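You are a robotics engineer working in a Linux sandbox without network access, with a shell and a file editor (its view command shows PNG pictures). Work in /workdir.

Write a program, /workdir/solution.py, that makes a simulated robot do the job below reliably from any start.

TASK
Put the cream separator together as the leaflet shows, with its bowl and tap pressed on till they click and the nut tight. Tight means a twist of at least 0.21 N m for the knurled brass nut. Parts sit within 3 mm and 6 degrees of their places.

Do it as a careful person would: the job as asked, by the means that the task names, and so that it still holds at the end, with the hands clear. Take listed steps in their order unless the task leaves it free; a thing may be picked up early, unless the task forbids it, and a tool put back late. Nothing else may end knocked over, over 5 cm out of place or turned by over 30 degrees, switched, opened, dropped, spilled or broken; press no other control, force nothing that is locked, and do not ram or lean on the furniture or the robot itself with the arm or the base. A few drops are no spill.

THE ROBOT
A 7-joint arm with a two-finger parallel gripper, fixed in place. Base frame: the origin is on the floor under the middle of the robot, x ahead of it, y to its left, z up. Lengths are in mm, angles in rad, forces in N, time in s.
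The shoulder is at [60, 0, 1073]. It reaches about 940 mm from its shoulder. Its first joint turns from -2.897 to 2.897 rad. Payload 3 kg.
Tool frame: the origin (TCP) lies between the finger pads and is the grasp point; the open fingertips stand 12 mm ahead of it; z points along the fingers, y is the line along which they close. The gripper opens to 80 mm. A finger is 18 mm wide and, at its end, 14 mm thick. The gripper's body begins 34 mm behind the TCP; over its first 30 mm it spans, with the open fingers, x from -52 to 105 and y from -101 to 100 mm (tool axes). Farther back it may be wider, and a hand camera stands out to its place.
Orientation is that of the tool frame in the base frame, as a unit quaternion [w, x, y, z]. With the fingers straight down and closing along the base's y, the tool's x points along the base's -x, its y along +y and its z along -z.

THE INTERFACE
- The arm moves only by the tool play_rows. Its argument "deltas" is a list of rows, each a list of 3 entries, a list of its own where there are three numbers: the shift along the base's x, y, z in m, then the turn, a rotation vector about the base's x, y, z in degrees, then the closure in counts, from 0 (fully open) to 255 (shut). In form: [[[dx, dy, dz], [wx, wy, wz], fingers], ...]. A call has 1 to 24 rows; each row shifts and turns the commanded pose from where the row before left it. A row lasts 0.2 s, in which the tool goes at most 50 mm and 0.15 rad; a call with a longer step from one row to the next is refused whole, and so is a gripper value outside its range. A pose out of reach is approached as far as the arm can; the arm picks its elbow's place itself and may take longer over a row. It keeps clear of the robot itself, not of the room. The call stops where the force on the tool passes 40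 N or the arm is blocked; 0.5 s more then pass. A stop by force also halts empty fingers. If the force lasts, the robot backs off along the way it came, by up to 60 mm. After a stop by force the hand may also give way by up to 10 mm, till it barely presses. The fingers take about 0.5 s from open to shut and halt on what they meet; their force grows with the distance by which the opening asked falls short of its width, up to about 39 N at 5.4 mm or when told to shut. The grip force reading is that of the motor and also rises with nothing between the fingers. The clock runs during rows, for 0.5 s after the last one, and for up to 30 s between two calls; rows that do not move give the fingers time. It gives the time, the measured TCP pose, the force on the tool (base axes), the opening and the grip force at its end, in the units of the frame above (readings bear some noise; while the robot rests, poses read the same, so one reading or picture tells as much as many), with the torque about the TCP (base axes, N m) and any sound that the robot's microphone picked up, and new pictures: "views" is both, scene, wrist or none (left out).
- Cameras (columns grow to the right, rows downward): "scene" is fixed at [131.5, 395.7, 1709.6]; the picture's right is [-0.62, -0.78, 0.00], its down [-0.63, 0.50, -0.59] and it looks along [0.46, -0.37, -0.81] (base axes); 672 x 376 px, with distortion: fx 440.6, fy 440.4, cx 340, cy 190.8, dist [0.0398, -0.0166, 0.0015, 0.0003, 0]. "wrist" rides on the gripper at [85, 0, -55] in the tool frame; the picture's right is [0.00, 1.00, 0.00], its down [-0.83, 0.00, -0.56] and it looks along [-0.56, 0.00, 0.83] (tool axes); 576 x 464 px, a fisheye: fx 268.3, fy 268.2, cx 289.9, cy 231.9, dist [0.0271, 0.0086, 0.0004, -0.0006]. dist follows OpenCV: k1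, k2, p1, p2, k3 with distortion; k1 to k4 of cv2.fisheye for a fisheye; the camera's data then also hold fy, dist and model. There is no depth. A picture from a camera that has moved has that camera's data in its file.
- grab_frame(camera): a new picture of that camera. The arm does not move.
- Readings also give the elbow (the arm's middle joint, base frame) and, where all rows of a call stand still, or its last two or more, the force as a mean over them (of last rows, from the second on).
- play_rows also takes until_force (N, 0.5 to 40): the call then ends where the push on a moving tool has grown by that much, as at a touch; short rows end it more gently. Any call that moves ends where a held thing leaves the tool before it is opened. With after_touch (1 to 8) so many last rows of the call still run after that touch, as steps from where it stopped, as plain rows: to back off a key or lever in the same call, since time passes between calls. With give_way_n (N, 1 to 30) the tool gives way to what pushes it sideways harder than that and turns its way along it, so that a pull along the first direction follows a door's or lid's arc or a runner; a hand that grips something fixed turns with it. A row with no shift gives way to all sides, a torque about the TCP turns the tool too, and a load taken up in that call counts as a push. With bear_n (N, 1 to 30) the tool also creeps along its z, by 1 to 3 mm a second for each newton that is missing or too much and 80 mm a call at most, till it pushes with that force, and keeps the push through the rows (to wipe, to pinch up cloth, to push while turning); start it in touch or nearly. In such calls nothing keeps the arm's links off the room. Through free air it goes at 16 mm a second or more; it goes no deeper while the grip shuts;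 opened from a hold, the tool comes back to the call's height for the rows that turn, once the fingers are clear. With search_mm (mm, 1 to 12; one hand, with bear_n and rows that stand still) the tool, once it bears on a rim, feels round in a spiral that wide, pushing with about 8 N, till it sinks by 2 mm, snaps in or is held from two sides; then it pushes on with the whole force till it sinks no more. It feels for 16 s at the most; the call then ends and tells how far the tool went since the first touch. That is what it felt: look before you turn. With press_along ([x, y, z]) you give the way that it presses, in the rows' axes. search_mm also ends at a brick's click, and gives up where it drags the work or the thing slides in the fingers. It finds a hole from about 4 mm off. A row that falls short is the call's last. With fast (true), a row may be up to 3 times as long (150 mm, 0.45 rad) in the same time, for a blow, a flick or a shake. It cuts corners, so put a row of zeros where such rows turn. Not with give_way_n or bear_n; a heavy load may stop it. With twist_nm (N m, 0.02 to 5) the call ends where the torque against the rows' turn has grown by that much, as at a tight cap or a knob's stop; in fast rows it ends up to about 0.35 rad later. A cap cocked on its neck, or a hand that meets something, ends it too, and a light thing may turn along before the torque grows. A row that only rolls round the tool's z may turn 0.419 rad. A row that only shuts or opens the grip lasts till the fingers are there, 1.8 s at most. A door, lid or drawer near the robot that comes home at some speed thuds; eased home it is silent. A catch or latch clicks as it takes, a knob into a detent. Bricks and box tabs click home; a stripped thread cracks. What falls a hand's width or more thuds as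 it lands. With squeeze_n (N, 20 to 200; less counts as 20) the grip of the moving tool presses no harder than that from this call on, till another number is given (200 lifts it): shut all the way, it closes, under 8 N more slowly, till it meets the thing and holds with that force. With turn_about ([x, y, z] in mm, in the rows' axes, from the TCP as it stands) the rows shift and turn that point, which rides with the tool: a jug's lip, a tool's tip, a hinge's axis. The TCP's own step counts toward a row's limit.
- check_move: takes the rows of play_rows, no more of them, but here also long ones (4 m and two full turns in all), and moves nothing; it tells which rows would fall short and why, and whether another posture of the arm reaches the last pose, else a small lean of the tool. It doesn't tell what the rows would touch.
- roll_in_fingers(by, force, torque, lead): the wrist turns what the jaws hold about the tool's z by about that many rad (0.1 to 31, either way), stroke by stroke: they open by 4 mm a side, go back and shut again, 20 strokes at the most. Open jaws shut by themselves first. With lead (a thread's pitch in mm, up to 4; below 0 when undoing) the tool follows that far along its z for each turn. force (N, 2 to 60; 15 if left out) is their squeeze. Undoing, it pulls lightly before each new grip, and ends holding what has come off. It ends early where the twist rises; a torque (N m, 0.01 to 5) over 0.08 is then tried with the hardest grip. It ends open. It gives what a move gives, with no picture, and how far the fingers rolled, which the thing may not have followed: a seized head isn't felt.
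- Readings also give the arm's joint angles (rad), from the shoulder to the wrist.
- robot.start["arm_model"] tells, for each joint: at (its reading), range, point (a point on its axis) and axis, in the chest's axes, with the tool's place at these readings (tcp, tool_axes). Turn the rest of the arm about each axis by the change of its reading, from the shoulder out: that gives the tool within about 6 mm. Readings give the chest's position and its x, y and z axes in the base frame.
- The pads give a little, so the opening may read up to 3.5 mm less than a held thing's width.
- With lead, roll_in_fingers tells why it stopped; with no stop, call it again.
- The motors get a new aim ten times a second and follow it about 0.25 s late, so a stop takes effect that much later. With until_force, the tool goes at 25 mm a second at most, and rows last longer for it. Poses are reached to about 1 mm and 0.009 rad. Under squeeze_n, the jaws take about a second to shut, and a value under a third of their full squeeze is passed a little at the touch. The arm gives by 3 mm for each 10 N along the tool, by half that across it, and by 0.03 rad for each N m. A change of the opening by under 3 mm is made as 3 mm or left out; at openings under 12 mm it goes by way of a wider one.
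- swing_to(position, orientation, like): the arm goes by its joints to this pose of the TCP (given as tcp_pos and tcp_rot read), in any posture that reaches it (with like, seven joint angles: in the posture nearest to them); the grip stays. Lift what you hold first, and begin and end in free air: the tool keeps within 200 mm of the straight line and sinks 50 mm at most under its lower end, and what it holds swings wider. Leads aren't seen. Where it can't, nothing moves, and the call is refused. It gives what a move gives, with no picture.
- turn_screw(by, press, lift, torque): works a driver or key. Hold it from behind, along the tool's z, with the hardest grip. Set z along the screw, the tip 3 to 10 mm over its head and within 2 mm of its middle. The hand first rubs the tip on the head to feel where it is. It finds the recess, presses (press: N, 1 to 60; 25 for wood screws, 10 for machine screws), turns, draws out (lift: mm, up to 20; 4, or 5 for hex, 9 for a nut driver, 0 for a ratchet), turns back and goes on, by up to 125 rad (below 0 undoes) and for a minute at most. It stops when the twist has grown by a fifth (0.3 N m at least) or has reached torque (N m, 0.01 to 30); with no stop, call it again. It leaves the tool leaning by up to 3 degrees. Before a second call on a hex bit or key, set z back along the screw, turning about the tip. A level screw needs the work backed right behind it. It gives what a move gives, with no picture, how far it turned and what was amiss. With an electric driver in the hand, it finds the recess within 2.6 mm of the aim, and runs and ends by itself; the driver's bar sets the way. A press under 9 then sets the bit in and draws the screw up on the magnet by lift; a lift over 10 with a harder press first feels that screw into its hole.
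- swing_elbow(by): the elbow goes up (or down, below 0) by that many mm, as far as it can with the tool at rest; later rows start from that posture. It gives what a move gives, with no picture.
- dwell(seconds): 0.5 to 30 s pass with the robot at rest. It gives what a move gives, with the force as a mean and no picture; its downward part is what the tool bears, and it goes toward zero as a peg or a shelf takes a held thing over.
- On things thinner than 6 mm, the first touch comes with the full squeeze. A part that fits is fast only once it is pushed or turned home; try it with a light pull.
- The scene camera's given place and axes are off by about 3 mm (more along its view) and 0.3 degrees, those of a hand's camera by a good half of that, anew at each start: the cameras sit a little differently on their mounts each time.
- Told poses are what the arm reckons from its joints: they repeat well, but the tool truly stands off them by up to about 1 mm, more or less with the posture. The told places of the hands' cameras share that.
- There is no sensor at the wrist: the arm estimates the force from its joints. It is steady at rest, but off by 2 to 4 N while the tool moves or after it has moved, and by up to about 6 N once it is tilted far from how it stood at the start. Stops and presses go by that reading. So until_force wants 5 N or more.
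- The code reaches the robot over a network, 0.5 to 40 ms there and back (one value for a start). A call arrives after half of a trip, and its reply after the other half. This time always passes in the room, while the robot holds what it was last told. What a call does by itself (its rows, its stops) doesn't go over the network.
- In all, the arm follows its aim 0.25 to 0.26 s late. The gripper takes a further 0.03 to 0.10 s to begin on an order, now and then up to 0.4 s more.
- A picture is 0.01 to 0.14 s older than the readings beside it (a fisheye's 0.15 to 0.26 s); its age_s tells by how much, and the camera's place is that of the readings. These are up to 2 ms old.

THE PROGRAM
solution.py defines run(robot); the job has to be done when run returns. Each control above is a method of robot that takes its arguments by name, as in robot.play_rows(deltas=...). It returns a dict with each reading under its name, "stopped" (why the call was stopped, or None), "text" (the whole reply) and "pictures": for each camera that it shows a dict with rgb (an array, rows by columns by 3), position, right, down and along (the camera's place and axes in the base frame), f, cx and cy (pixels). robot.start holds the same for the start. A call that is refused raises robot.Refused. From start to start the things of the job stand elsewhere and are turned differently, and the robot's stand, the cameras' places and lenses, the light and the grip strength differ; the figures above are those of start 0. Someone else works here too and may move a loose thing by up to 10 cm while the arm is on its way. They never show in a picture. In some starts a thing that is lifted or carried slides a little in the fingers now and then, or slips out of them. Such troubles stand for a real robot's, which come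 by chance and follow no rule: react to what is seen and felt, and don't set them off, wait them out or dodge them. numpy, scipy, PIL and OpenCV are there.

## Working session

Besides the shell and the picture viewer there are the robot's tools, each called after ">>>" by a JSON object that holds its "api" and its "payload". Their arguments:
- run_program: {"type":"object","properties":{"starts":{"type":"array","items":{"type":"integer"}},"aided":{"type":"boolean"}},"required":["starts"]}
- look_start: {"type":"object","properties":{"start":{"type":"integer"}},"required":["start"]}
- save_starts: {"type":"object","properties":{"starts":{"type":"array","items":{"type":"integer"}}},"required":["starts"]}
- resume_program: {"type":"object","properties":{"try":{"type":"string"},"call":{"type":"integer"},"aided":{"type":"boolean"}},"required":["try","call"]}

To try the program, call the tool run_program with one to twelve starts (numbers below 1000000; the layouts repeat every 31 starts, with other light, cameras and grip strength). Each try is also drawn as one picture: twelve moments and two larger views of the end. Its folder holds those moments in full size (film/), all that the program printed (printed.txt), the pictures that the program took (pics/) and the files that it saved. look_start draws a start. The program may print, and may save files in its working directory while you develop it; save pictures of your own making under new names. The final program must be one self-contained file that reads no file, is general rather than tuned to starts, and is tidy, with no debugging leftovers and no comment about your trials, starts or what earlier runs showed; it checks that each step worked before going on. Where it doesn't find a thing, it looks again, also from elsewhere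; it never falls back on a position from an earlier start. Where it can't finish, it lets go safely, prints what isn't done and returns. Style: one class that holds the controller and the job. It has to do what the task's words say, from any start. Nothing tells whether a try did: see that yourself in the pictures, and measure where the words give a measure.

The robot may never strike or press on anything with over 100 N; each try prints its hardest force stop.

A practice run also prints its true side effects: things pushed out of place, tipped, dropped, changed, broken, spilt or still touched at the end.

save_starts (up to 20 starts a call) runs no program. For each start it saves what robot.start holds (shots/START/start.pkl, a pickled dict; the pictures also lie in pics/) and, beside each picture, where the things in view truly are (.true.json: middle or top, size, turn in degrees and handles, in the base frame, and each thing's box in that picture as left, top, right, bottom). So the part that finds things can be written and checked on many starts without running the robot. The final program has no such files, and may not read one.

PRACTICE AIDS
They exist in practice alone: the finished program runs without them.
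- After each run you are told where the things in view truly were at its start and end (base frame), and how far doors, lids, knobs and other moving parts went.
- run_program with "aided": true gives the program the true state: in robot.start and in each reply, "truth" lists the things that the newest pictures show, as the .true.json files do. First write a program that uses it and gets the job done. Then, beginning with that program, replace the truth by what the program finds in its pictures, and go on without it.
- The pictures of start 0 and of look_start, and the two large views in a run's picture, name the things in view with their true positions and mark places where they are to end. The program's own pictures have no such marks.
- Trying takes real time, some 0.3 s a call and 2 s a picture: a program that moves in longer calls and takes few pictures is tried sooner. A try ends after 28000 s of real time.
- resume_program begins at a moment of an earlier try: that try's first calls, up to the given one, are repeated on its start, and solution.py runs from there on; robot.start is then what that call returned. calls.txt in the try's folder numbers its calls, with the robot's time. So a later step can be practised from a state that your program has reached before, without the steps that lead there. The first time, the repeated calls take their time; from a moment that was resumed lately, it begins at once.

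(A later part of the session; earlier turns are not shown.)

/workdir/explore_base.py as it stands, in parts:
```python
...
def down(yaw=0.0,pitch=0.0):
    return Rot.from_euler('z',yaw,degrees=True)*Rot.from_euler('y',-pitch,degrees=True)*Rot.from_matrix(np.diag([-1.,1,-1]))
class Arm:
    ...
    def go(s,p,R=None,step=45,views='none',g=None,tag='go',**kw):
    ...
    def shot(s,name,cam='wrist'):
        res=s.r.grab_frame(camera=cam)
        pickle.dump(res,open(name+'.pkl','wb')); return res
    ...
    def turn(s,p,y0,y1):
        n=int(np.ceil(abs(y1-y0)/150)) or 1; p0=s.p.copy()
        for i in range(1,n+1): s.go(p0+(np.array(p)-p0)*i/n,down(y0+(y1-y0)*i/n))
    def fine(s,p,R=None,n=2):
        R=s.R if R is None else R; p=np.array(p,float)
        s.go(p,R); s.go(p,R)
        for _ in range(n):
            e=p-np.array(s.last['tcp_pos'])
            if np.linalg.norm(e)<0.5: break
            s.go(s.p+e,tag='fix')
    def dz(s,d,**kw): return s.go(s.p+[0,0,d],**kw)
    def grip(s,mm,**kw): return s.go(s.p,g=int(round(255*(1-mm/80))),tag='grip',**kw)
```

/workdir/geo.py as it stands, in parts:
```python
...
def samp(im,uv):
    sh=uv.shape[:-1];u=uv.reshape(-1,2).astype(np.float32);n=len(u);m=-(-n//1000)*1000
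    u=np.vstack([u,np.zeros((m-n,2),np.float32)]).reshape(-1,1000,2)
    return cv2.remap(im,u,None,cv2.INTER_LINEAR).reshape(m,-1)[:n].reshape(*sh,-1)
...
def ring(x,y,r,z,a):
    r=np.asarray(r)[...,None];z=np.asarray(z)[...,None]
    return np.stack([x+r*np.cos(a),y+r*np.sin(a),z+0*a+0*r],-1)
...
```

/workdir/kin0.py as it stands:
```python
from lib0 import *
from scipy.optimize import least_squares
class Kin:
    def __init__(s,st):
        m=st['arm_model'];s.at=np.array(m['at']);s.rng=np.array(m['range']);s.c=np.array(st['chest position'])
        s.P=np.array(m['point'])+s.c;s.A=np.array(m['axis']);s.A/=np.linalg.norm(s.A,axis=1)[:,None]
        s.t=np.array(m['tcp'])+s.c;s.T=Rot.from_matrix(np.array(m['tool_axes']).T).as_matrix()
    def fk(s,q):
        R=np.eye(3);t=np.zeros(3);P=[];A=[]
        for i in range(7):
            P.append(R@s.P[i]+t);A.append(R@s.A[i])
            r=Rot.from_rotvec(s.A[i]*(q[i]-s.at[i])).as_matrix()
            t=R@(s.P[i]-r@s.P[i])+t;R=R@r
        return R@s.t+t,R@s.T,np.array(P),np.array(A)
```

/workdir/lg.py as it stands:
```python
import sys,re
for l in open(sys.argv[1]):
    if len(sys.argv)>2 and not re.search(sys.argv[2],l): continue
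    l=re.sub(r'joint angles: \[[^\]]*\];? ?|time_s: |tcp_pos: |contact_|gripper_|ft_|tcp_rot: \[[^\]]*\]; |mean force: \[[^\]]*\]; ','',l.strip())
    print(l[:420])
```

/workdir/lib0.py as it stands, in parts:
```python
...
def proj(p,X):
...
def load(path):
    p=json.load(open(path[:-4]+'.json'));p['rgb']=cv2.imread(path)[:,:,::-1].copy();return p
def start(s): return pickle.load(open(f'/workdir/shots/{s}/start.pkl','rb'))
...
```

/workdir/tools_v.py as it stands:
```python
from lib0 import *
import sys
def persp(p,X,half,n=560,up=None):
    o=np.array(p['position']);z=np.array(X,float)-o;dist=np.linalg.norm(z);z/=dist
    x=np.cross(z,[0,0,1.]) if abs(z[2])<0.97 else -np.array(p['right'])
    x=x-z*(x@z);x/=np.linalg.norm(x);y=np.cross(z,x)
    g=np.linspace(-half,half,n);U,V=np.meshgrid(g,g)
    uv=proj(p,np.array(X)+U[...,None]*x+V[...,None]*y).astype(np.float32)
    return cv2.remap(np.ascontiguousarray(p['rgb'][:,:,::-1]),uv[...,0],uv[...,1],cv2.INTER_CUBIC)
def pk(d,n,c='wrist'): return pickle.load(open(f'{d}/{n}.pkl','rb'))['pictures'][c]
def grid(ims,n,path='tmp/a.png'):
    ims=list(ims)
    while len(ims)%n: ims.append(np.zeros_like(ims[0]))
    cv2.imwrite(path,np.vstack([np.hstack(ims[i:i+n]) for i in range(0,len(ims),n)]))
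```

```bash
cd /workdir; D=$(ls -d runs/*start8* | tail -1); echo $D; python3 lg.py $D/log.txt 'grip .*\||touch|press|stop|sound|relax|roll' | cut -c1-600; grep ^roll $D/log.txt
```

```text
runs/008_start8
press [481.9 410.3 895.5] | 31.8; [482.0, 410.5, 904.7]; force: [-5.8, -4.3, 18.6]; torque: [-0.14, 0.2, -0.05]; width: 15.5; grip_force: 37.6; 
press [481.9 410.3 893.5] | 32.8; [481.6, 410.5, 903.7]; force: [-9.9, -7.2, 22.6]; torque: [-0.12, 0.0, -0.07]; width: 15.5; grip_force: 38.4; heard: snap
press [481.9 410.3 891.5] | 33.7; [481.6, 410.5, 903.6]; force: [-9.4, -7.1, 26.0]; torque: [-0.14, 0.01, -0.08]; width: 15.5; grip_force: 38.5; 
press [481.9 410.3 889.5] | 34.6; [481.6, 410.5, 903.6]; force: [-10.6, -8.5, 30.4]; torque: [-0.14, 0.01, -0.07]; width: 15.5; grip_force: 37.7; 
relax [481.7 410.1 903.6] | 35.3; [481.6, 410.5, 903.6]; force: [-2.4, -1.0, 0.2]; torque: [0.09, -0.16, -0.08]; width: 15.5; grip_force: 38.3; 
grip [481.7 410.1 903.6] | 36.2; [481.6, 410.6, 903.5]; force: [-0.8, -1.7, -0.8]; torque: [0.17, -0.1, 0.03]; width: 39.6; grip_force: 0.0; 
grip [157.6 433.8 776.6] | 45.3; [157.2, 433.9, 777.2]; force: [0.2, -0.7, 0.7]; torque: [-0.07, 0.08, 0.09]; width: 57.4; grip_force: 18.2; 
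touch [481.5 410.5 883.8] | 55.0; [481.5, 410.5, 884.5]; force: [-0.5, -0.7, 1.6]; torque: [-0.03, -0.09, 0.23]; width: 57.1; grip_force: 19.0; 
grip [481.5 410.5 883.8] | 55.9; [481.5, 410.5, 884.5]; force: [-0.5, -0.7, 1.6]; torque: [-0.04, -0.09, 0.23]; width: 70.0; grip_force: 0.1; 
grip [ 93.  498.4 776.5] | 66.0; [92.7, 498.8, 776.7]; force: [0.3, -1.8, 1.7]; torque: [0.17, 0.03, 0.15]; width: 57.4; grip_force: 18.1; 
touch [482.  410.1 883.4] | 75.8; [481.8, 410.3, 884.1]; force: [0.1, -1.0, 1.1]; torque: [-0.06, -0.17, -0.04]; width: 57.4; grip_force: 18.2; 
grip [482.  410.1 883.4] | 76.7; [481.8, 410.3, 884.1]; force: [0.2, -0.9, 1.2]; torque: [-0.07, -0.17, -0.04]; width: 70.3; grip_force: 0.1; 
grip [ 27.8 563.5 776.4] | 85.5; [26.7, 563.2, 776.6]; force: [-0.1, 0.3, 0.1]; torque: [-0.06, -0.03, 0.05]; width: 57.4; grip_force: 17.5; 
touch [482.4 410.7 883.7] | 95.8; [482.1, 410.5, 884.0]; force: [-0.3, -2.0, 1.0]; torque: [0.23, -0.08, -0.02]; width: 57.4; grip_force: 17.4; 
grip [482.4 410.7 883.7] | 96.7; [482.0, 410.5, 883.8]; force: [-0.4, -2.0, 0.9]; torque: [0.23, -0.09, -0.01]; width: 70.3; grip_force: 0.1; 
grip [ 91.8 628.3 777. ] | 104.6; [91.9, 628.1, 777.1]; force: [-0.6, -0.4, 0.1]; torque: [-0.03, -0.13, -0.13]; width: 57.4; grip_force: 18.5; 
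touch [481.5 410.1 882.9] | 114.5; [481.3, 410.5, 883.8]; force: [-0.4, -0.9, 3.0]; torque: [-0.05, -0.06, -0.04]; width: 57.4; grip_force: 18.0; 
grip [481.5 410.1 882.9] | 115.5; [481.3, 410.6, 883.8]; force: [-1.1, -1.2, 4.9]; torque: [-0.04, -0.1, -0.03]; width: 70.3; grip_force: 0.0; 
grip [157. 564. 777.] | 124.5; [156.8, 563.9, 777.4]; force: [-0.3, -1.1, 0.6]; torque: [0.19, -0.12, -0.12]; width: 57.4; grip_force: 18.1; 
touch [481.7 410.1 884. ] | 132.5; [482.0, 410.5, 884.8]; force: [0.7, -0.7, 1.0]; torque: [0.03, -0.06, -0.02]; width: 57.4; grip_force: 18.1; 
grip [481.7 410.1 884. ] | 133.4; [482.0, 410.5, 884.8]; force: [0.7, -0.6, 1.1]; torque: [0.02, -0.06, -0.02]; width: 70.3; grip_force: 0.0; 
grip [222.2 498.  776.6] | 141.7; [222.7, 498.4, 777.5]; force: [-0.7, -1.7, 1.0]; torque: [0.06, -0.11, -0.1]; width: 57.4; grip_force: 18.8; 
touch [482.  410.1 882.9] | 151.4; [481.9, 410.6, 883.8]; force: [-0.6, -1.9, 2.3]; torque: [0.15, -0.06, -0.01]; width: 57.4; grip_force: 18.2; stopped in row 11: the force on the tool changed by as much as was asked; the commanded pose now lies on the row's line, as far along as the tool got
grip [481.9 410.6 883.8] | 152.3; [481.9, 410.6, 883.8]; force: [-0.5, -1.5, 1.6]; torque: [0.14, -0.05, -0.01]; width: 70.3; grip_force: 0.1; 
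grip [351.8 556.5 795. ] | 160.3; [352.7, 556.9, 799.0]; force: [0.8, -0.2, 7.5]; torque: [0.04, 0.01, -0.06]; width: 28.4; grip_force: 37.2; 
touch [481.7 410.1 930. ] | 168.0; [481.4, 409.9, 929.3]; force: [0.6, -0.5, 0.8]; torque: [0.14, -0.09, 0.01]; width: 28.4; grip_force: 37.4; 
touch [481.7 410.1 895. ] | 169.7; [482.8, 410.9, 922.8]; force: [0.5, -0.4, 1.6]; torque: [0.0, -0.15, -0.02]; width: 28.4; grip_force: 37.4; stopped in row 5: the force on the tool changed by as much as was asked; the commanded pose now lies on the row's line, as far along as the tool got
grip [482.8 410.9 922.8] | 170.6; [482.1, 410.5, 921.8]; force: [0.4, -1.0, 0.7]; torque: [0.02, -0.05, -0.03]; width: 50.2; grip_force: 0.0; 
grip [294.7 643.6 753.5] | 178.7; [293.9, 643.3, 753.2]; force: [-0.9, -0.6, 1.0]; torque: [0.1, -0.11, -0.08]; width: 25.4; grip_force: 38.0; 
touch [482.5 410.8 915.8] | 187.7; [481.7, 410.5, 929.1]; force: [-0.6, -0.3, 0.8]; torque: [0.1, 0.0, 0.08]; width: 25.4; grip_force: 37.9; stopped in row 8: the force on the tool changed by as much as was asked; the commanded pose now lies on the row's line, as far along as the tool got
roll | 214.8; [480.8, 409.6, 927.7]; force: [0.6, -0.6, 1.4]; torque: [0.12, 0.07, -0.07]; width: 39.6; grip_force: 0.1; fingers rolled: 6.283; strokes: 4
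roll | time_s: 214.8; tcp_pos: [480.8, 409.6, 927.7]; tcp_rot: [-0.002, -0.408, 0.913, 0.0]; contact_force: [0.6, -0.6, 1.4]; mean force: [0.45, -0.55, 1.31]; ft_torque: [0.12, 0.07, -0.07]; gripper_width: 39.6; grip_force: 0.1; joint angles: [0.916, 0.302, -0.148, 2.065, 0.063, 0.784, -0.112]; fingers rolled: 6.283; strokes: 4
```

```bash
cd /workdir; cat explore_base.py > solution.py; cat >> solution.py <<'E'
S=np.array([481.7,410.1])
def run(robot):
    a=Arm(robot)
    def Y(yaw): return np.array([-np.sin(np.radians(yaw)),np.cos(np.radians(yaw))])
    def pinch(name,c,r,y0,z0,op,y1,z1,zc,touch=True):
        p=np.array(c)-r*Y(y0)
        a.g=int(255*(1-op/80)); a.turn([*p,zc],a.y,y0); a.fine([*p,z0+16],n=1)
        if touch: a.dz(-20,step=4,until_force=5,tag='touch'); a.dz(1)
        else: a.dz(-16)
        a.grip(0); a.dz(30); a.go(a.p); a.shot(name+'_g')
        a.go([*p,zc]); q=S-r*Y(y1); a.turn([*q,zc],y0,y1); a.y=y1
        a.fine([*q,z1+15],n=1); a.shot(name+'_h'); a.shot(name+'_hs','scene')
        a.dz(-24,step=3,until_force=6,tag='touch'); a.shot(name+'_t'); a.grip(op); a.dz(60); a.go(a.p); a.shot(name+'_r')
    a.y=0
    a.go([450,300,1000])
    pinch('blue',(545.8,256.5),58.5,28,770,14,170,892,940)
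    pinch('yellow',(636.5,-7.1),58.5,39,770,14,190,913,970)
    pinch('cham',(346.8,350.8),0,24,774,66,45,939,980)
    pinch('float',(695.2,403.1),0,45,762,30,45,949,1000)
    pinch('tank',(751.5,167.7),95.3,-76,817,24,-45,1022,1070,False)
    a.go([300,500,1180],down(45),g=100); a.go([210.4,731.3,960]); a.fine([210.4,731.3,838],n=1); a.grip(0); a.dz(60); a.go(a.p); a.shot('tap_g')
    a.go([260,600,1170]); a.go([*S,1170]); a.fine([*S,1085],n=1); a.shot('tap_h')
    a.dz(-40,step=3,until_force=6,tag='touch'); a.shot('tap_t')
    for i in range(6):
        r=a.dz(-2,step=1,tag='press')
        if 'snap' in r['text']: break
    a.go(a.last['tcp_pos']); a.grip(50); a.dz(60); a.go(a.p); a.shot('end')
E
```

```text
(no output)
```

>>> {"api": "run_program", "payload": {"starts": [8], "aided": true}}

```text
start 8: the program ran to its end; ended at 145 s after 143 calls; force stops 0; side effects: none; picture: runs/009_start8/film.png
truly, at the start (base frame, mm): white cone disc middle [26.0, 563.0, 779.0], turned -45.0 degrees; white cone disc middle [91.0, 498.0, 779.0], turned -45.0 degrees; white cone disc middle [157.0, 433.0, 779.0], turned -45.0 degrees; white cone disc middle [91.0, 628.0, 779.0], turned -45.0 degrees; white cone disc middle [156.0, 564.0, 779.0], turned -45.0 degrees; red top disc middle [221.0, 499.0, 784.0], turned -45.0 degrees; separator bowl hood middle [351.0, 556.0, 769.0], turned 68.0 degrees; blue skim milk spout middle [571.0, 269.0, 753.0], turned 118.0 degrees; yellow cream spout middle [613.0, 21.0, 753.0], turned -141.0 degrees; white float chamber middle [346.0, 351.0, 763.0], turned -26.0 degrees; orange float middle [694.0, 403.0, 751.0], turned 79.0 degrees; separator milk tank middle [751.0, 168.0, 785.0], turned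 -134.0 degrees; separator bowl base middle [548.0, 525.0, 777.0], turned 51.0 degrees; knurled brass nut middle [293.0, 643.0, 746.0], turned -24.0 degrees; black milk tap middle [209.0, 731.0, 794.0], turned -42.0 degrees; disc holder middle [124.0, 531.0, 768.0], turned -45.0 degrees
truly, at the end (base frame, mm): white cone disc middle [26.0, 563.0, 779.0], turned -45.0 degrees; white cone disc middle [91.0, 498.0, 779.0], turned -45.0 degrees; white cone disc middle [157.0, 433.0, 779.0], turned -45.0 degrees; white cone disc middle [91.0, 628.0, 779.0], turned -45.0 degrees; white cone disc middle [156.0, 564.0, 779.0], turned -45.0 degrees; red top disc middle [221.0, 499.0, 784.0], turned -45.0 degrees; separator bowl hood middle [351.0, 556.0, 769.0], turned 68.0 degrees; blue skim milk spout middle [451.0, 416.0, 875.0], turned -102.0 degrees; yellow cream spout middle [486.0, 372.0, 895.0], turned 10.0 degrees; white float chamber middle [728.0, 166.0, 773.0], turned -134.0 degrees; orange float middle [695.0, 403.0, 751.0], turned 79.0 degrees; separator milk tank middle [726.0, 165.0, 785.0], turned -132.0 degrees; separator bowl base middle [548.0, 525.0, 777.0], turned 51.0 degrees; knurled brass nut middle [293.0, 643.0, 746.0], turned -24.0 degrees; black milk tap middle [484.0, 412.0, 885.0], turned -35.0 degrees; cream separator crank middle [560.0, 489.0, 777.0], turned to 0.0 degrees (shut 0.0, open 360.0)
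truly, parts that move: cream separator crank turns from 0 (shut) to 360 (open) degrees: 0 at the start, 0 to 0 on the way, 0 at the end
```

```bash
cd /workdir; D=$(ls -d runs/*start8* | tail -1); echo $D; python3 lg.py $D/log.txt 'grip .*\||touch|press|stop|heard|relax|roll|reach' | sed 's/the force on the tool changed by as much as was asked; the commanded pose now.*//' | cut -c1-300
```

```text
runs/009_start8
touch [574.1 205.  766. ] | 8.3; [573.8, 204.5, 773.9]; force: [-0.8, -1.3, 2.5]; torque: [0.22, -0.07, -0.03]; width: 14.2; grip_force: 0.0; stopped in row 5: 
grip [573.8 204.5 774.9] | 9.9; [573.7, 204.5, 774.9]; force: [-1.2, -1.2, 0.8]; torque: [0.16, -0.11, -0.06]; width: 2.0; grip_force: 38.0; 
touch [491.9 467.7 883. ] | 19.9; [492.6, 468.1, 896.7]; force: [-0.4, -0.3, 1.6]; torque: [-0.09, -0.11, 0.04]; width: 2.0; grip_force: 37.4; stopped in row 5: 
grip [492.6 468.1 896.7] | 20.9; [492.6, 468.1, 896.7]; force: [-0.5, -0.2, 1.7]; torque: [-0.12, -0.11, 0.03]; width: 13.9; grip_force: 0.0; 
touch [674.5 -52.7 765.9] | 31.2; [673.9, -52.1, 769.5]; force: [0.1, -1.4, 1.8]; torque: [0.16, 0.07, 0.01]; width: 13.9; grip_force: 0.0; stopped in row 5: 
grip [673.9 -52.1 770.5] | 32.8; [673.8, -51.9, 770.3]; force: [0.0, 0.0, 0.4]; torque: [0.03, -0.01, -0.05]; width: 0.3; grip_force: 38.2; 
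touch [471.9 468.1 903.9] | 44.9; [471.9, 468.3, 912.6]; force: [-0.7, -0.4, 1.8]; torque: [-0.1, -0.2, -0.05]; width: 0.3; grip_force: 37.6; stopped in row 8: 
grip [471.9 468.3 912.6] | 45.9; [471.9, 468.3, 912.6]; force: [-0.2, -0.3, 0.8]; torque: [-0.09, -0.1, -0.03]; width: 14.5; grip_force: 0.0; 
touch [347.9 351.  771.5] | 57.6; [347.3, 351.5, 774.4]; force: [0.3, 0.3, 2.2]; torque: [-0.11, -0.03, 0.04]; width: 66.7; grip_force: 0.0; stopped in row 5: 
grip [347.3 351.5 775.4] | 59.8; [347.4, 351.6, 775.4]; force: [0.3, -1.3, 1.0]; torque: [0.14, -0.03, 0.07]; width: 57.4; grip_force: 37.8; 
touch [481.7 410.1 930. ] | 67.3; [481.9, 410.0, 940.0]; force: [-0.3, 0.3, -0.8]; torque: [-0.01, -0.09, -0.07]; width: 57.1; grip_force: 36.5; stopped in row 7: 
grip [481.9 410.  940. ] | 68.2; [481.9, 410.1, 940.2]; force: [-0.4, 0.3, 0.1]; torque: [0.0, -0.09, -0.06]; width: 66.0; grip_force: 0.0; 
touch [695.5 403.5 757.2] | 76.0; [701.7, 405.1, 774.0]; force: [-0.9, -1.4, 0.8]; torque: [-0.01, -0.21, -0.03]; width: 30.0; grip_force: 0.1; the forearm leant on something, up to 38 N; hardest press of base, trunk or arm so far: 37 N; stops so far: 1; stopped in row 5: the arm was blocked (forear
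go [701.7 405.1 775. ] | 76.7; [701.7, 405.2, 774.1]; force: [-0.9, -1.3, 1.0]; torque: [-0.01, -0.22, -0.03]; width: 30.0; grip_force: 0.1; the forearm leant on something, up to 5 N; hardest press of base, trunk or arm so far: 37 N; stops so far: 1
grip [701.7 405.1 775. ] | 77.7; [701.4, 404.9, 774.5]; force: [0.3, -1.4, 1.4]; torque: [0.02, -0.13, -0.07]; width: 0.0; grip_force: 29.9; the forearm leant on something, up to 7 N; hardest press of base, trunk or arm so far: 37 N; stops so far: 1
go [701.7 405.1 805. ] | 78.5; [700.6, 405.2, 804.3]; force: [-0.5, -1.1, 1.0]; torque: [0.03, -0.15, 0.07]; width: 0.0; grip_force: 29.4; hardest press of base, trunk or arm so far: 37 N; stops so far: 1
go [701.7 405.1 805. ] | 79.2; [700.7, 405.2, 804.2]; force: [-0.6, -1.0, 0.7]; torque: [0.0, -0.13, 0.05]; width: 0.0; grip_force: 28.8; hardest press of base, trunk or arm so far: 37 N; stops so far: 1
go [ 695.2  403.1 1000. ] | 80.8; [694.3, 402.9, 998.9]; force: [-1.1, -1.3, 0.1]; torque: [0.06, -0.12, -0.06]; width: 0.0; grip_force: 28.6; hardest press of base, trunk or arm so far: 37 N; stops so far: 1
go [ 481.7  410.1 1000. ] | 82.5; [480.6, 410.5, 999.7]; force: [-0.7, -0.3, 0.8]; torque: [0.03, -0.2, -0.06]; width: 0.0; grip_force: 29.3; hardest press of base, trunk or arm so far: 37 N; stops so far: 1
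go [481.7 410.1 964. ] | 83.4; [480.8, 410.6, 963.1]; force: [-0.9, -0.5, -0.3]; torque: [0.1, -0.06, 0.01]; width: 0.0; grip_force: 29.6; hardest press of base, trunk or arm so far: 37 N; stops so far: 1
go [481.7 410.1 964. ] | 84.1; [480.8, 410.5, 963.2]; force: [-0.9, -0.6, 0.0]; torque: [0.11, -0.06, 0.01]; width: 0.0; grip_force: 29.2; hardest press of base, trunk or arm so far: 37 N; stops so far: 1
fix [482.6 409.7 964.8] | 84.8; [482.1, 409.6, 964.2]; force: [0.0, -0.4, -0.5]; torque: [0.1, -0.07, -0.03]; width: 0.0; grip_force: 29.4; hardest press of base, trunk or arm so far: 37 N; stops so far: 1
touch [482.6 409.7 940.8] | 87.0; [482.0, 410.2, 939.7]; force: [0.2, -1.4, 0.7]; torque: [0.13, 0.02, -0.05]; width: 0.0; grip_force: 29.6; hardest press of base, trunk or arm so far: 37 N; stops so far: 1
grip [482.6 409.7 940.8] | 92.6; [482.1, 410.2, 939.6]; force: [0.6, -1.2, 0.4]; torque: [0.05, -0.04, -0.11]; width: 23.4; grip_force: 0.0; hardest press of base, trunk or arm so far: 37 N; stops so far: 1
go [ 482.6  409.7 1000.8] | 93.5; [481.7, 410.0, 999.4]; force: [-0.5, -0.2, -0.7]; torque: [0.06, -0.21, -0.02]; width: 23.4; grip_force: 0.1; hardest press of base, trunk or arm so far: 37 N; stops so far: 1
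go [ 482.6  409.7 1000.8] | 94.2; [481.9, 410.2, 999.9]; force: [-1.0, -0.3, -1.2]; torque: [0.07, -0.24, 0.02]; width: 23.4; grip_force: 0.1; hardest press of base, trunk or arm so far: 37 N; stops so far: 1
go [ 659.   144.6 1070. ] | 98.0; [658.0, 144.3, 1068.2]; force: [0.3, -0.4, -0.3]; torque: [-0.02, -0.08, -0.06]; width: 23.4; grip_force: 0.0; hardest press of base, trunk or arm so far: 37 N; stops so far: 1
go [659.  144.6 833. ] | 100.4; [658.4, 144.4, 832.9]; force: [0.3, 0.4, 1.4]; torque: [0.02, -0.07, 0.06]; width: 23.4; grip_force: 0.0; hardest press of base, trunk or arm so far: 37 N; stops so far: 1
go [659.  144.6 833. ] | 101.9; [658.4, 144.5, 831.7]; force: [0.2, -0.2, -0.1]; torque: [0.15, -0.08, 0.01]; width: 23.4; grip_force: 0.0; hardest press of base, trunk or arm so far: 37 N; stops so far: 1
fix [659.7 144.8 834.3] | 102.6; [658.2, 144.4, 833.0]; force: [-0.4, 0.0, -0.5]; torque: [0.1, -0.14, -0.03]; width: 23.4; grip_force: 0.0; hardest press of base, trunk or arm so far: 37 N; stops so far: 1
go [659.7 144.8 818.3] | 103.3; [659.9, 144.7, 828.4]; force: [-6.2, -2.0, 23.0]; torque: [-0.2, -0.22, 0.02]; width: 23.1; grip_force: 0.0; hardest press of base, trunk or arm so far: 37 N; stops so far: 1
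grip [659.7 144.8 818.3] | 104.4; [659.9, 144.4, 821.1]; force: [-0.4, -0.2, 7.9]; torque: [-0.26, -0.1, -0.06]; width: 0.0; grip_force: 25.7; hardest press of base, trunk or arm so far: 37 N; stops so far: 1
go [659.7 144.8 848.3] | 105.2; [658.2, 144.0, 847.2]; force: [0.1, 0.3, 0.8]; torque: [-0.05, 0.09, -0.09]; width: 0.0; grip_force: 26.3; hardest press of base, trunk or arm so far: 37 N; stops so far: 1
go [659.7 144.8 848.3] | 105.9; [658.5, 144.4, 847.4]; force: [0.2, 0.3, 0.9]; torque: [-0.04, 0.12, -0.07]; width: 0.0; grip_force: 25.6; hardest press of base, trunk or arm so far: 37 N; stops so far: 1
go [ 659.   144.6 1070. ] | 107.4; [658.0, 144.8, 1068.9]; force: [0.2, -0.1, 0.4]; torque: [-0.14, 0.13, 0.13]; width: 0.0; grip_force: 26.8; hardest press of base, trunk or arm so far: 37 N; stops so far: 1
go [ 414.3  342.7 1070. ] | 109.5; [412.7, 342.3, 1068.8]; force: [0.6, -0.4, 0.3]; torque: [-0.12, -0.01, -0.02]; width: 0.0; grip_force: 26.8; hardest press of base, trunk or arm so far: 37 N; stops so far: 1
go [ 414.3  342.7 1037. ] | 110.2; [413.3, 343.0, 1035.8]; force: [-0.1, -1.3, 1.3]; torque: [0.11, 0.04, -0.02]; width: 0.0; grip_force: 25.9; hardest press of base, trunk or arm so far: 37 N; stops so far: 1
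go [ 414.3  342.7 1037. ] | 110.9; [413.2, 342.9, 1036.0]; force: [-0.2, -1.4, 1.4]; torque: [0.12, 0.03, -0.02]; width: 0.0; grip_force: 26.2; hardest press of base, trunk or arm so far: 37 N; stops so far: 1
fix [ 415.4  342.5 1038. ] | 111.6; [414.6, 342.4, 1037.2]; force: [0.2, -0.5, 1.0]; torque: [0.01, 0.01, 0.02]; width: 0.0; grip_force: 25.3; hardest press of base, trunk or arm so far: 37 N; stops so far: 1
touch [ 415.4  342.5 1014. ] | 113.8; [414.0, 342.5, 1013.1]; force: [0.1, -0.3, 1.0]; torque: [-0.15, -0.1, 0.15]; width: 0.0; grip_force: 26.1; hardest press of base, trunk or arm so far: 37 N; stops so far: 1
grip [ 415.4  342.5 1014. ] | 114.8; [414.0, 342.4, 1013.1]; force: [0.1, -0.6, 1.0]; torque: [-0.12, -0.09, 0.17]; width: 24.1; grip_force: 0.0; hardest press of base, trunk or arm so far: 37 N; stops so far: 1
go [ 415.4  342.5 1074. ] | 115.7; [413.8, 341.9, 1072.3]; force: [-0.2, -1.1, 0.7]; torque: [0.02, 0.09, -0.1]; width: 24.1; grip_force: 0.1; hardest press of base, trunk or arm so far: 37 N; stops so far: 1
go [ 415.4  342.5 1074. ] | 116.4; [413.8, 342.1, 1073.2]; force: [0.3, -0.7, 0.4]; torque: [0.03, 0.07, -0.05]; width: 24.1; grip_force: 0.0; hardest press of base, trunk or arm so far: 37 N; stops so far: 1
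go [ 300.  500. 1180.] | 119.4; [299.0, 500.0, 1179.1]; force: [0.3, 0.8, 1.2]; torque: [-0.22, 0.02, -0.11]; width: 48.8; grip_force: 0.0; hardest press of base, trunk or arm so far: 37 N; stops so far: 1
go [210.4 731.3 960. ] | 121.6; [208.6, 730.8, 958.8]; force: [0.5, -0.5, 0.7]; torque: [-0.05, -0.04, -0.02]; width: 48.8; grip_force: 0.0; hardest press of base, trunk or arm so far: 37 N; stops so far: 1
go [210.4 731.3 838. ] | 122.7; [209.1, 730.9, 836.9]; force: [-0.1, -1.0, 2.0]; torque: [0.01, -0.19, -0.27]; width: 48.8; grip_force: 0.2; hardest press of base, trunk or arm so far: 37 N; stops so far: 1
go [210.4 731.3 838. ] | 123.4; [209.0, 730.5, 836.0]; force: [0.3, -0.3, 2.2]; torque: [-0.04, -0.12, -0.1]; width: 48.8; grip_force: 0.0; hardest press of base, trunk or arm so far: 37 N; stops so far: 1
fix [211.8 732.1 840. ] | 124.1; [210.8, 732.0, 838.2]; force: [0.2, -1.1, 1.3]; torque: [0.02, -0.09, 0.0]; width: 48.8; grip_force: 0.0; hardest press of base, trunk or arm so far: 37 N; stops so far: 1
grip [211.8 732.1 840. ] | 125.0; [210.8, 731.9, 838.1]; force: [0.3, -1.2, 1.2]; torque: [0.02, -0.09, 0.0]; width: 21.1; grip_force: 38.1; hardest press of base, trunk or arm so far: 37 N; stops so far: 1
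go [211.8 732.1 900. ] | 126.0; [210.8, 731.6, 897.9]; force: [-1.3, -0.7, -0.7]; torque: [0.08, -0.24, -0.01]; width: 21.1; grip_force: 37.9; hardest press of base, trunk or arm so far: 37 N; stops so far: 1
go [211.8 732.1 900. ] | 126.7; [210.8, 732.1, 898.4]; force: [-1.3, 0.1, 0.6]; torque: [0.0, -0.24, 0.01]; width: 21.1; grip_force: 38.0; hardest press of base, trunk or arm so far: 37 N; stops so far: 1
go [ 260.  600. 1170.] | 128.6; [258.9, 599.0, 1168.3]; force: [-0.2, -1.4, 0.5]; torque: [0.11, -0.1, -0.04]; width: 21.1; grip_force: 38.1; hardest press of base, trunk or arm so far: 37 N; stops so far: 1
go [ 481.7  410.1 1170. ] | 130.6; [480.5, 409.3, 1168.6]; force: [-1.1, -0.9, 0.3]; torque: [-0.04, -0.11, -0.05]; width: 21.1; grip_force: 37.6; hardest press of base, trunk or arm so far: 37 N; stops so far: 1
go [ 481.7  410.1 1085. ] | 131.5; [481.0, 409.5, 1083.9]; force: [0.1, 0.0, 0.2]; torque: [-0.13, -0.11, 0.01]; width: 21.1; grip_force: 38.2; hardest press of base, trunk or arm so far: 37 N; stops so far: 1
go [ 481.7  410.1 1085. ] | 132.2; [480.9, 409.5, 1083.6]; force: [-0.5, 0.1, 0.1]; torque: [-0.11, -0.16, -0.02]; width: 21.1; grip_force: 37.9; hardest press of base, trunk or arm so far: 37 N; stops so far: 1
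fix [ 482.5  410.7 1086.4] | 132.9; [481.8, 409.7, 1084.9]; force: [-0.7, -0.6, 0.8]; torque: [0.04, -0.1, -0.08]; width: 21.1; grip_force: 37.7; hardest press of base, trunk or arm so far: 37 N; stops so far: 1
touch [ 482.5  410.7 1046.4] | 136.2; [482.2, 409.9, 1044.6]; force: [-0.4, 0.7, 1.2]; torque: [-0.07, 0.04, 0.07]; width: 21.1; grip_force: 37.9; hardest press of base, trunk or arm so far: 37 N; stops so far: 1
press [ 482.5  410.7 1044.4] | 137.2; [482.1, 409.9, 1042.5]; force: [-0.3, 0.1, -0.2]; torque: [-0.12, -0.18, 0.0]; width: 21.1; grip_force: 38.0; hardest press of base, trunk or arm so far: 37 N; stops so far: 1
press [ 482.5  410.7 1042.4] | 138.1; [482.3, 409.9, 1040.1]; force: [0.4, -0.7, 0.0]; torque: [0.09, 0.05, 0.14]; width: 21.1; grip_force: 38.1; hardest press of base, trunk or arm so far: 37 N; stops so far: 1
press [ 482.5  410.7 1040.4] | 139.0; [482.1, 410.0, 1038.9]; force: [0.3, -1.6, 0.1]; torque: [0.28, 0.05, 0.09]; width: 21.1; grip_force: 38.0; hardest press of base, trunk or arm so far: 37 N; stops so far: 1
press [ 482.5  410.7 1038.4] | 140.0; [482.1, 409.9, 1036.5]; force: [-0.1, -1.1, 1.2]; torque: [0.23, -0.1, -0.03]; width: 21.1; grip_force: 37.8; hardest press of base, trunk or arm so far: 37 N; stops so far: 1
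press [ 482.5  410.7 1036.4] | 140.9; [482.1, 410.1, 1034.1]; force: [0.1, -0.2, 0.8]; torque: [0.02, -0.01, -0.05]; width: 21.1; grip_force: 38.2; hardest press of base, trunk or arm so far: 37 N; stops so far: 1
press [ 482.5  410.7 1034.4] | 141.8; [482.3, 409.8, 1032.7]; force: [-0.3, 0.0, 0.6]; torque: [0.09, -0.03, -0.05]; width: 21.1; grip_force: 37.3; hardest press of base, trunk or arm so far: 37 N; stops so far: 1
go [ 482.3  409.8 1032.7] | 142.5; [481.4, 409.8, 1031.0]; force: [-0.5, 0.3, 0.6]; torque: [-0.05, -0.12, -0.1]; width: 21.1; grip_force: 38.7; hardest press of base, trunk or arm so far: 37 N; stops so far: 1
grip [ 482.3  409.8 1032.7] | 143.4; [481.5, 409.8, 1030.9]; force: [-0.4, 0.4, 0.7]; torque: [-0.06, -0.11, -0.09]; width: 50.2; grip_force: 0.0; hardest press of base, trunk or arm so far: 37 N; stops so far: 1
go [ 482.3  409.8 1092.7] | 144.3; [481.8, 409.5, 1091.3]; force: [0.6, -0.3, 1.2]; torque: [-0.01, -0.06, 0.03]; width: 50.2; grip_force: 0.1; hardest press of base, trunk or arm so far: 37 N; stops so far: 1
go [ 482.3  409.8 1092.7] | 145.1; [481.8, 409.5, 1091.0]; force: [0.5, -0.3, 1.4]; torque: [-0.01, -0.07, 0.02]; width: 50.2; grip_force: 0.0; hardest press of base, trunk or arm so far: 37 N; stops so far: 1
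```

```bash
cd /workdir; python3 -c "
from tools_v import *
d='runs/009_start8'
grid([pk(d,n)['rgb'][::-1,::-1,::-1] for n in ['blue_g','blue_h','blue_r','yellow_h','cham_h','tap_g']],3)
"
```

```text
(no output)
```

View /workdir/tmp/a.png

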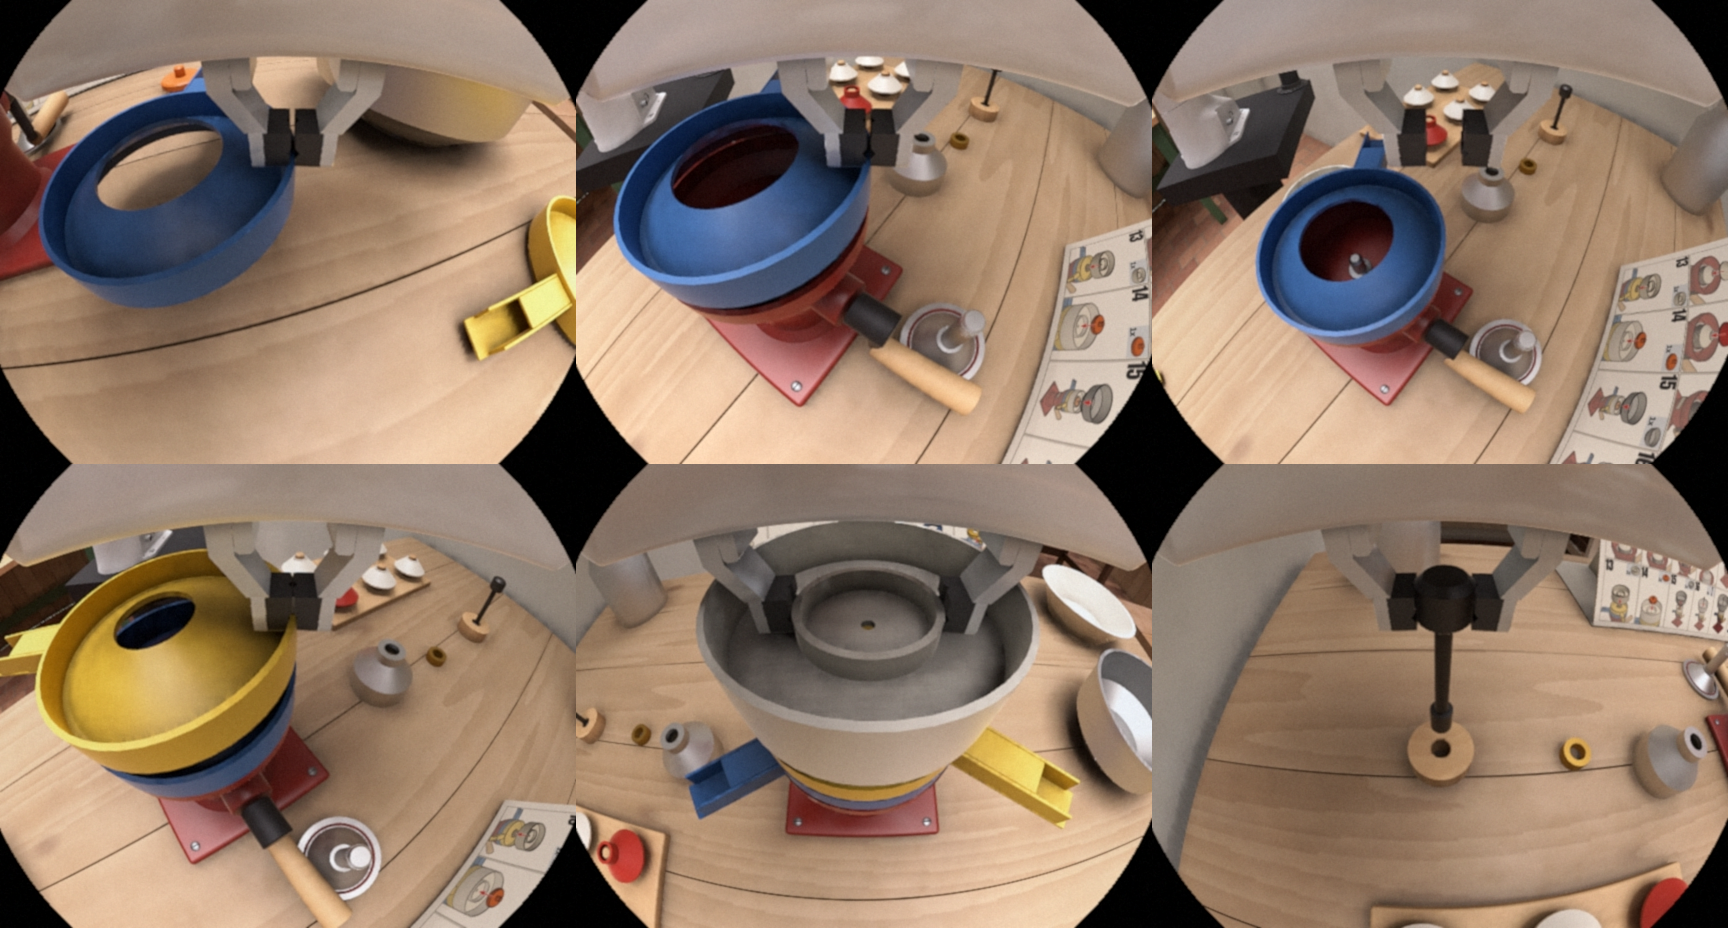

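```bash
cd /workdir; cat > col.py <<'E'
from geo import *
import collections
np.set_printoptions(suppress=True,precision=2,linewidth=170)
S={'white cone disc':(20,39),'red top disc':(20,39),'separator bowl hood':(26,36),'blue skim milk spout':(45,16),'yellow cream spout':(40,16),'white float chamber':(42,22),'orange float':(17,9.5),'separator milk tank':(80,60),'separator bowl base':(26,11),'knurled brass nut':(11,12),'black milk tap':(4,100)}
D=collections.defaultdict(list);W=[]
for s in range(31):
  st=start(s)
  for c in ['scene','wrist']:
    p=st['pictures'][c];T=json.load(open(f'shots/{s}/pics/000_{c}.true.json'))['things']
    L=np.log(cv2.GaussianBlur(p['rgb'].astype(np.float32),(0,0),.6)+8);F=np.dstack([L[...,0]-L[...,1],L[...,1]-L[...,2],L[...,1]])
    m=np.mean([t['centre'][:2] for t in T],0);g=np.mgrid[-200:200:8,-200:200:8].reshape(2,-1).T+m
    uv=proj(p,np.c_[g,np.full(len(g),740)]);ok=(uv[:,1]>5)&(uv[:,1]<(290 if c=='wrist' else 370))&(uv[:,0]>40)&(uv[:,0]<540)
    if ok.sum()<300: continue
    w=np.median(samp(F,uv[ok]),0);W.append(w)
    for t in T:
      if t['name'] in S and 'box' in t:
        x,y,_=t['centre'];r,z=S[t['name']]
        if 'spout' in t['name']:
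            o=(t['size'][1]-120)/2;a=np.radians(t['yaw']-90);x-=o*np.cos(a);y-=o*np.sin(a)
        uv=proj(p,ring(x,y,r,z+740,np.linspace(0,6.28,24)))
        if c=='wrist' and (uv[:,1].max()>290 or uv[:,1].min()<5): continue
        D[t['name']].append(np.median(samp(F,uv),0)-w)
print('wood',np.percentile(W,[0,50,100],axis=0).T)
for n,v in D.items(): print(n.ljust(22),len(v),*np.percentile(v,[3,50,97],axis=0).T)
E
python3 col.py
cat > ikt.py <<'E'
from kin0 import *
import re
np.set_printoptions(suppress=True,precision=2,linewidth=170)
k=Kin(start(8));rows=[]
for l in open('runs/009_start8/log.txt'):
    q=np.array(eval(re.search(r'joint angles: (\[[^\]]*\])',l)[1]));rows.append(q)
    if 'leant' in l and 'blocked' in l: print('contact',q,k.fk(q)[2][4:],k.fk(q)[3][4:6])
def track(q,p1,R1,Wt,n=30):
    p0,R0,_,_=k.fk(q);w=Rot.from_matrix(R1@R0.T).as_rotvec()
    for i in range(1,n+1):
      for _ in range(2):
        p,R,P,A=k.fk(q);J=np.vstack([np.cross(A,p-P).T/1000,A.T])*Wt
        e=np.r_[(p0+(p1-p0)*i/n-p)/1000,Rot.from_matrix(Rot.from_rotvec(w*i/n).as_matrix()@R0@R.T).as_rotvec()]
        q=q+Wt*(J.T@np.linalg.solve(J@J.T+1e-5*np.eye(6),e))
    return q
for a,b in zip(rows,rows[1:]):
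    if abs(a-b).max()>0.5: print(b,track(a,*k.fk(b)[:2],np.ones(7))-b)
E
python3 ikt.py
```

```text
wood [[0.11 0.19 0.3 ]
 [0.09 0.2  0.26]
 [4.62 4.9  5.2 ]]
white cone disc        283 [-0.15 -0.13 -0.09] [-0.15 -0.13 -0.08] [0.07 0.35 0.53]
red top disc           55 [0.44 0.74 0.91] [-0.04 -0.    0.04] [-0.98 -0.75 -0.47]
separator bowl hood    43 [-0.14 -0.1  -0.01] [-0.15 -0.12 -0.06] [-0.36 -0.07  0.06]
blue skim milk spout   49 [-0.67 -0.6  -0.51] [-0.65 -0.6  -0.54] [-0.62 -0.45 -0.28]
yellow cream spout     45 [-0.12  0.01  0.03] [-0.04  0.71  0.79] [-2.19  0.29  0.46]
white float chamber    54 [-0.16 -0.15 -0.13] [-0.16 -0.15 -0.12] [0.15 0.27 0.41]
orange float           37 [0.14 0.35 0.7 ] [0.12 0.38 0.51] [-1.16 -0.04  0.18]
separator milk tank    34 [-0.19 -0.17 -0.11] [-0.21 -0.19 -0.15] [-0.43 -0.21  0.02]
separator bowl base    50 [-0.1  -0.05  0.52] [-0.16 -0.13 -0.04] [-0.96 -0.19 -0.02]
knurled brass nut      45 [0.01 0.07 0.16] [0.07 0.3  0.52] [-0.66 -0.38  0.14]
black milk tap         46 [-0.21 -0.06  0.03] [-0.2  -0.09  0.05] [-4.   -0.91 -0.22]
contact [ 0.53  1.06  0.04  1.19 -0.04  0.87 -0.2 ] [[624.56 353.85 978.64]
 [624.56 353.85 978.64]
 [699.99 403.9  873.71]] [[ 0.65  0.43 -0.63]
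 [-0.55  0.84  0.  ]]
[ 0.71  0.2  -0.33  2.19  0.09  0.77 -0.17] [ 0.01  0.   -0.01 -0.    0.    0.   -0.  ]
[ 0.72  0.41  0.11  1.86 -0.05  0.87 -2.1 ] [ 0.01 -0.   -0.01  0.    0.   -0.   -0.  ]
[ 0.3   0.33 -0.41  1.92  0.16  0.92 -0.87] [ 0.01  0.   -0.01 -0.    0.    0.   -0.  ]
[ 0.45  0.14 -0.07  2.17  0.02  0.83 -1.63] [ 0.03  0.   -0.03 -0.    0.01  0.   -0.  ]
[ 0.68  0.34  0.18  1.9  -0.07  0.92 -2.42] [-0.04  0.    0.05 -0.   -0.02  0.    0.01]
[ 0.76  0.09  0.11  2.22 -0.01  0.83 -0.99] [ 0.03 -0.   -0.03  0.    0.   -0.   -0.  ]
[ 0.73 -0.15  0.16  2.51  0.04  0.79  0.45] [ 0.02  0.   -0.02  0.   -0.   -0.    0.  ]
[ 0.81  0.34  0.07  2.53 -0.08  0.27  0.52] [-0.05  0.    0.04 -0.   -0.05  0.    0.04]
[ 0.54  0.74  0.04  1.16 -0.03  1.25 -0.21] [ 0.01 -0.   -0.01  0.    0.01 -0.   -0.  ]
[ 0.63  0.19  0.15  2.01 -0.04  0.93  0.01] [ 0.01 -0.   -0.01  0.    0.   -0.   -0.  ]
[ 0.41  0.21 -0.18  1.81  0.04  1.13  1.54] [ 0.02  0.   -0.02 -0.    0.    0.   -0.  ]
[ 0.9  -0.03  0.22  1.83  0.    1.34  0.33] [ 0.03  0.   -0.03  0.   -0.   -0.    0.  ]
[ 1.23  0.75  0.21  1.26 -0.16  1.15  0.66] [-0.04  0.01  0.06 -0.   -0.04  0.    0.02]
[ 1.04  0.23  0.24  1.53 -0.06  1.39  0.5 ] [ 0.02 -0.   -0.02  0.    0.   -0.   -0.  ]
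[ 0.72  0.07  0.05  1.72 -0.    1.34 -0.01] [ 0.02 -0.   -0.02  0.    0.   -0.   -0.  ]
```

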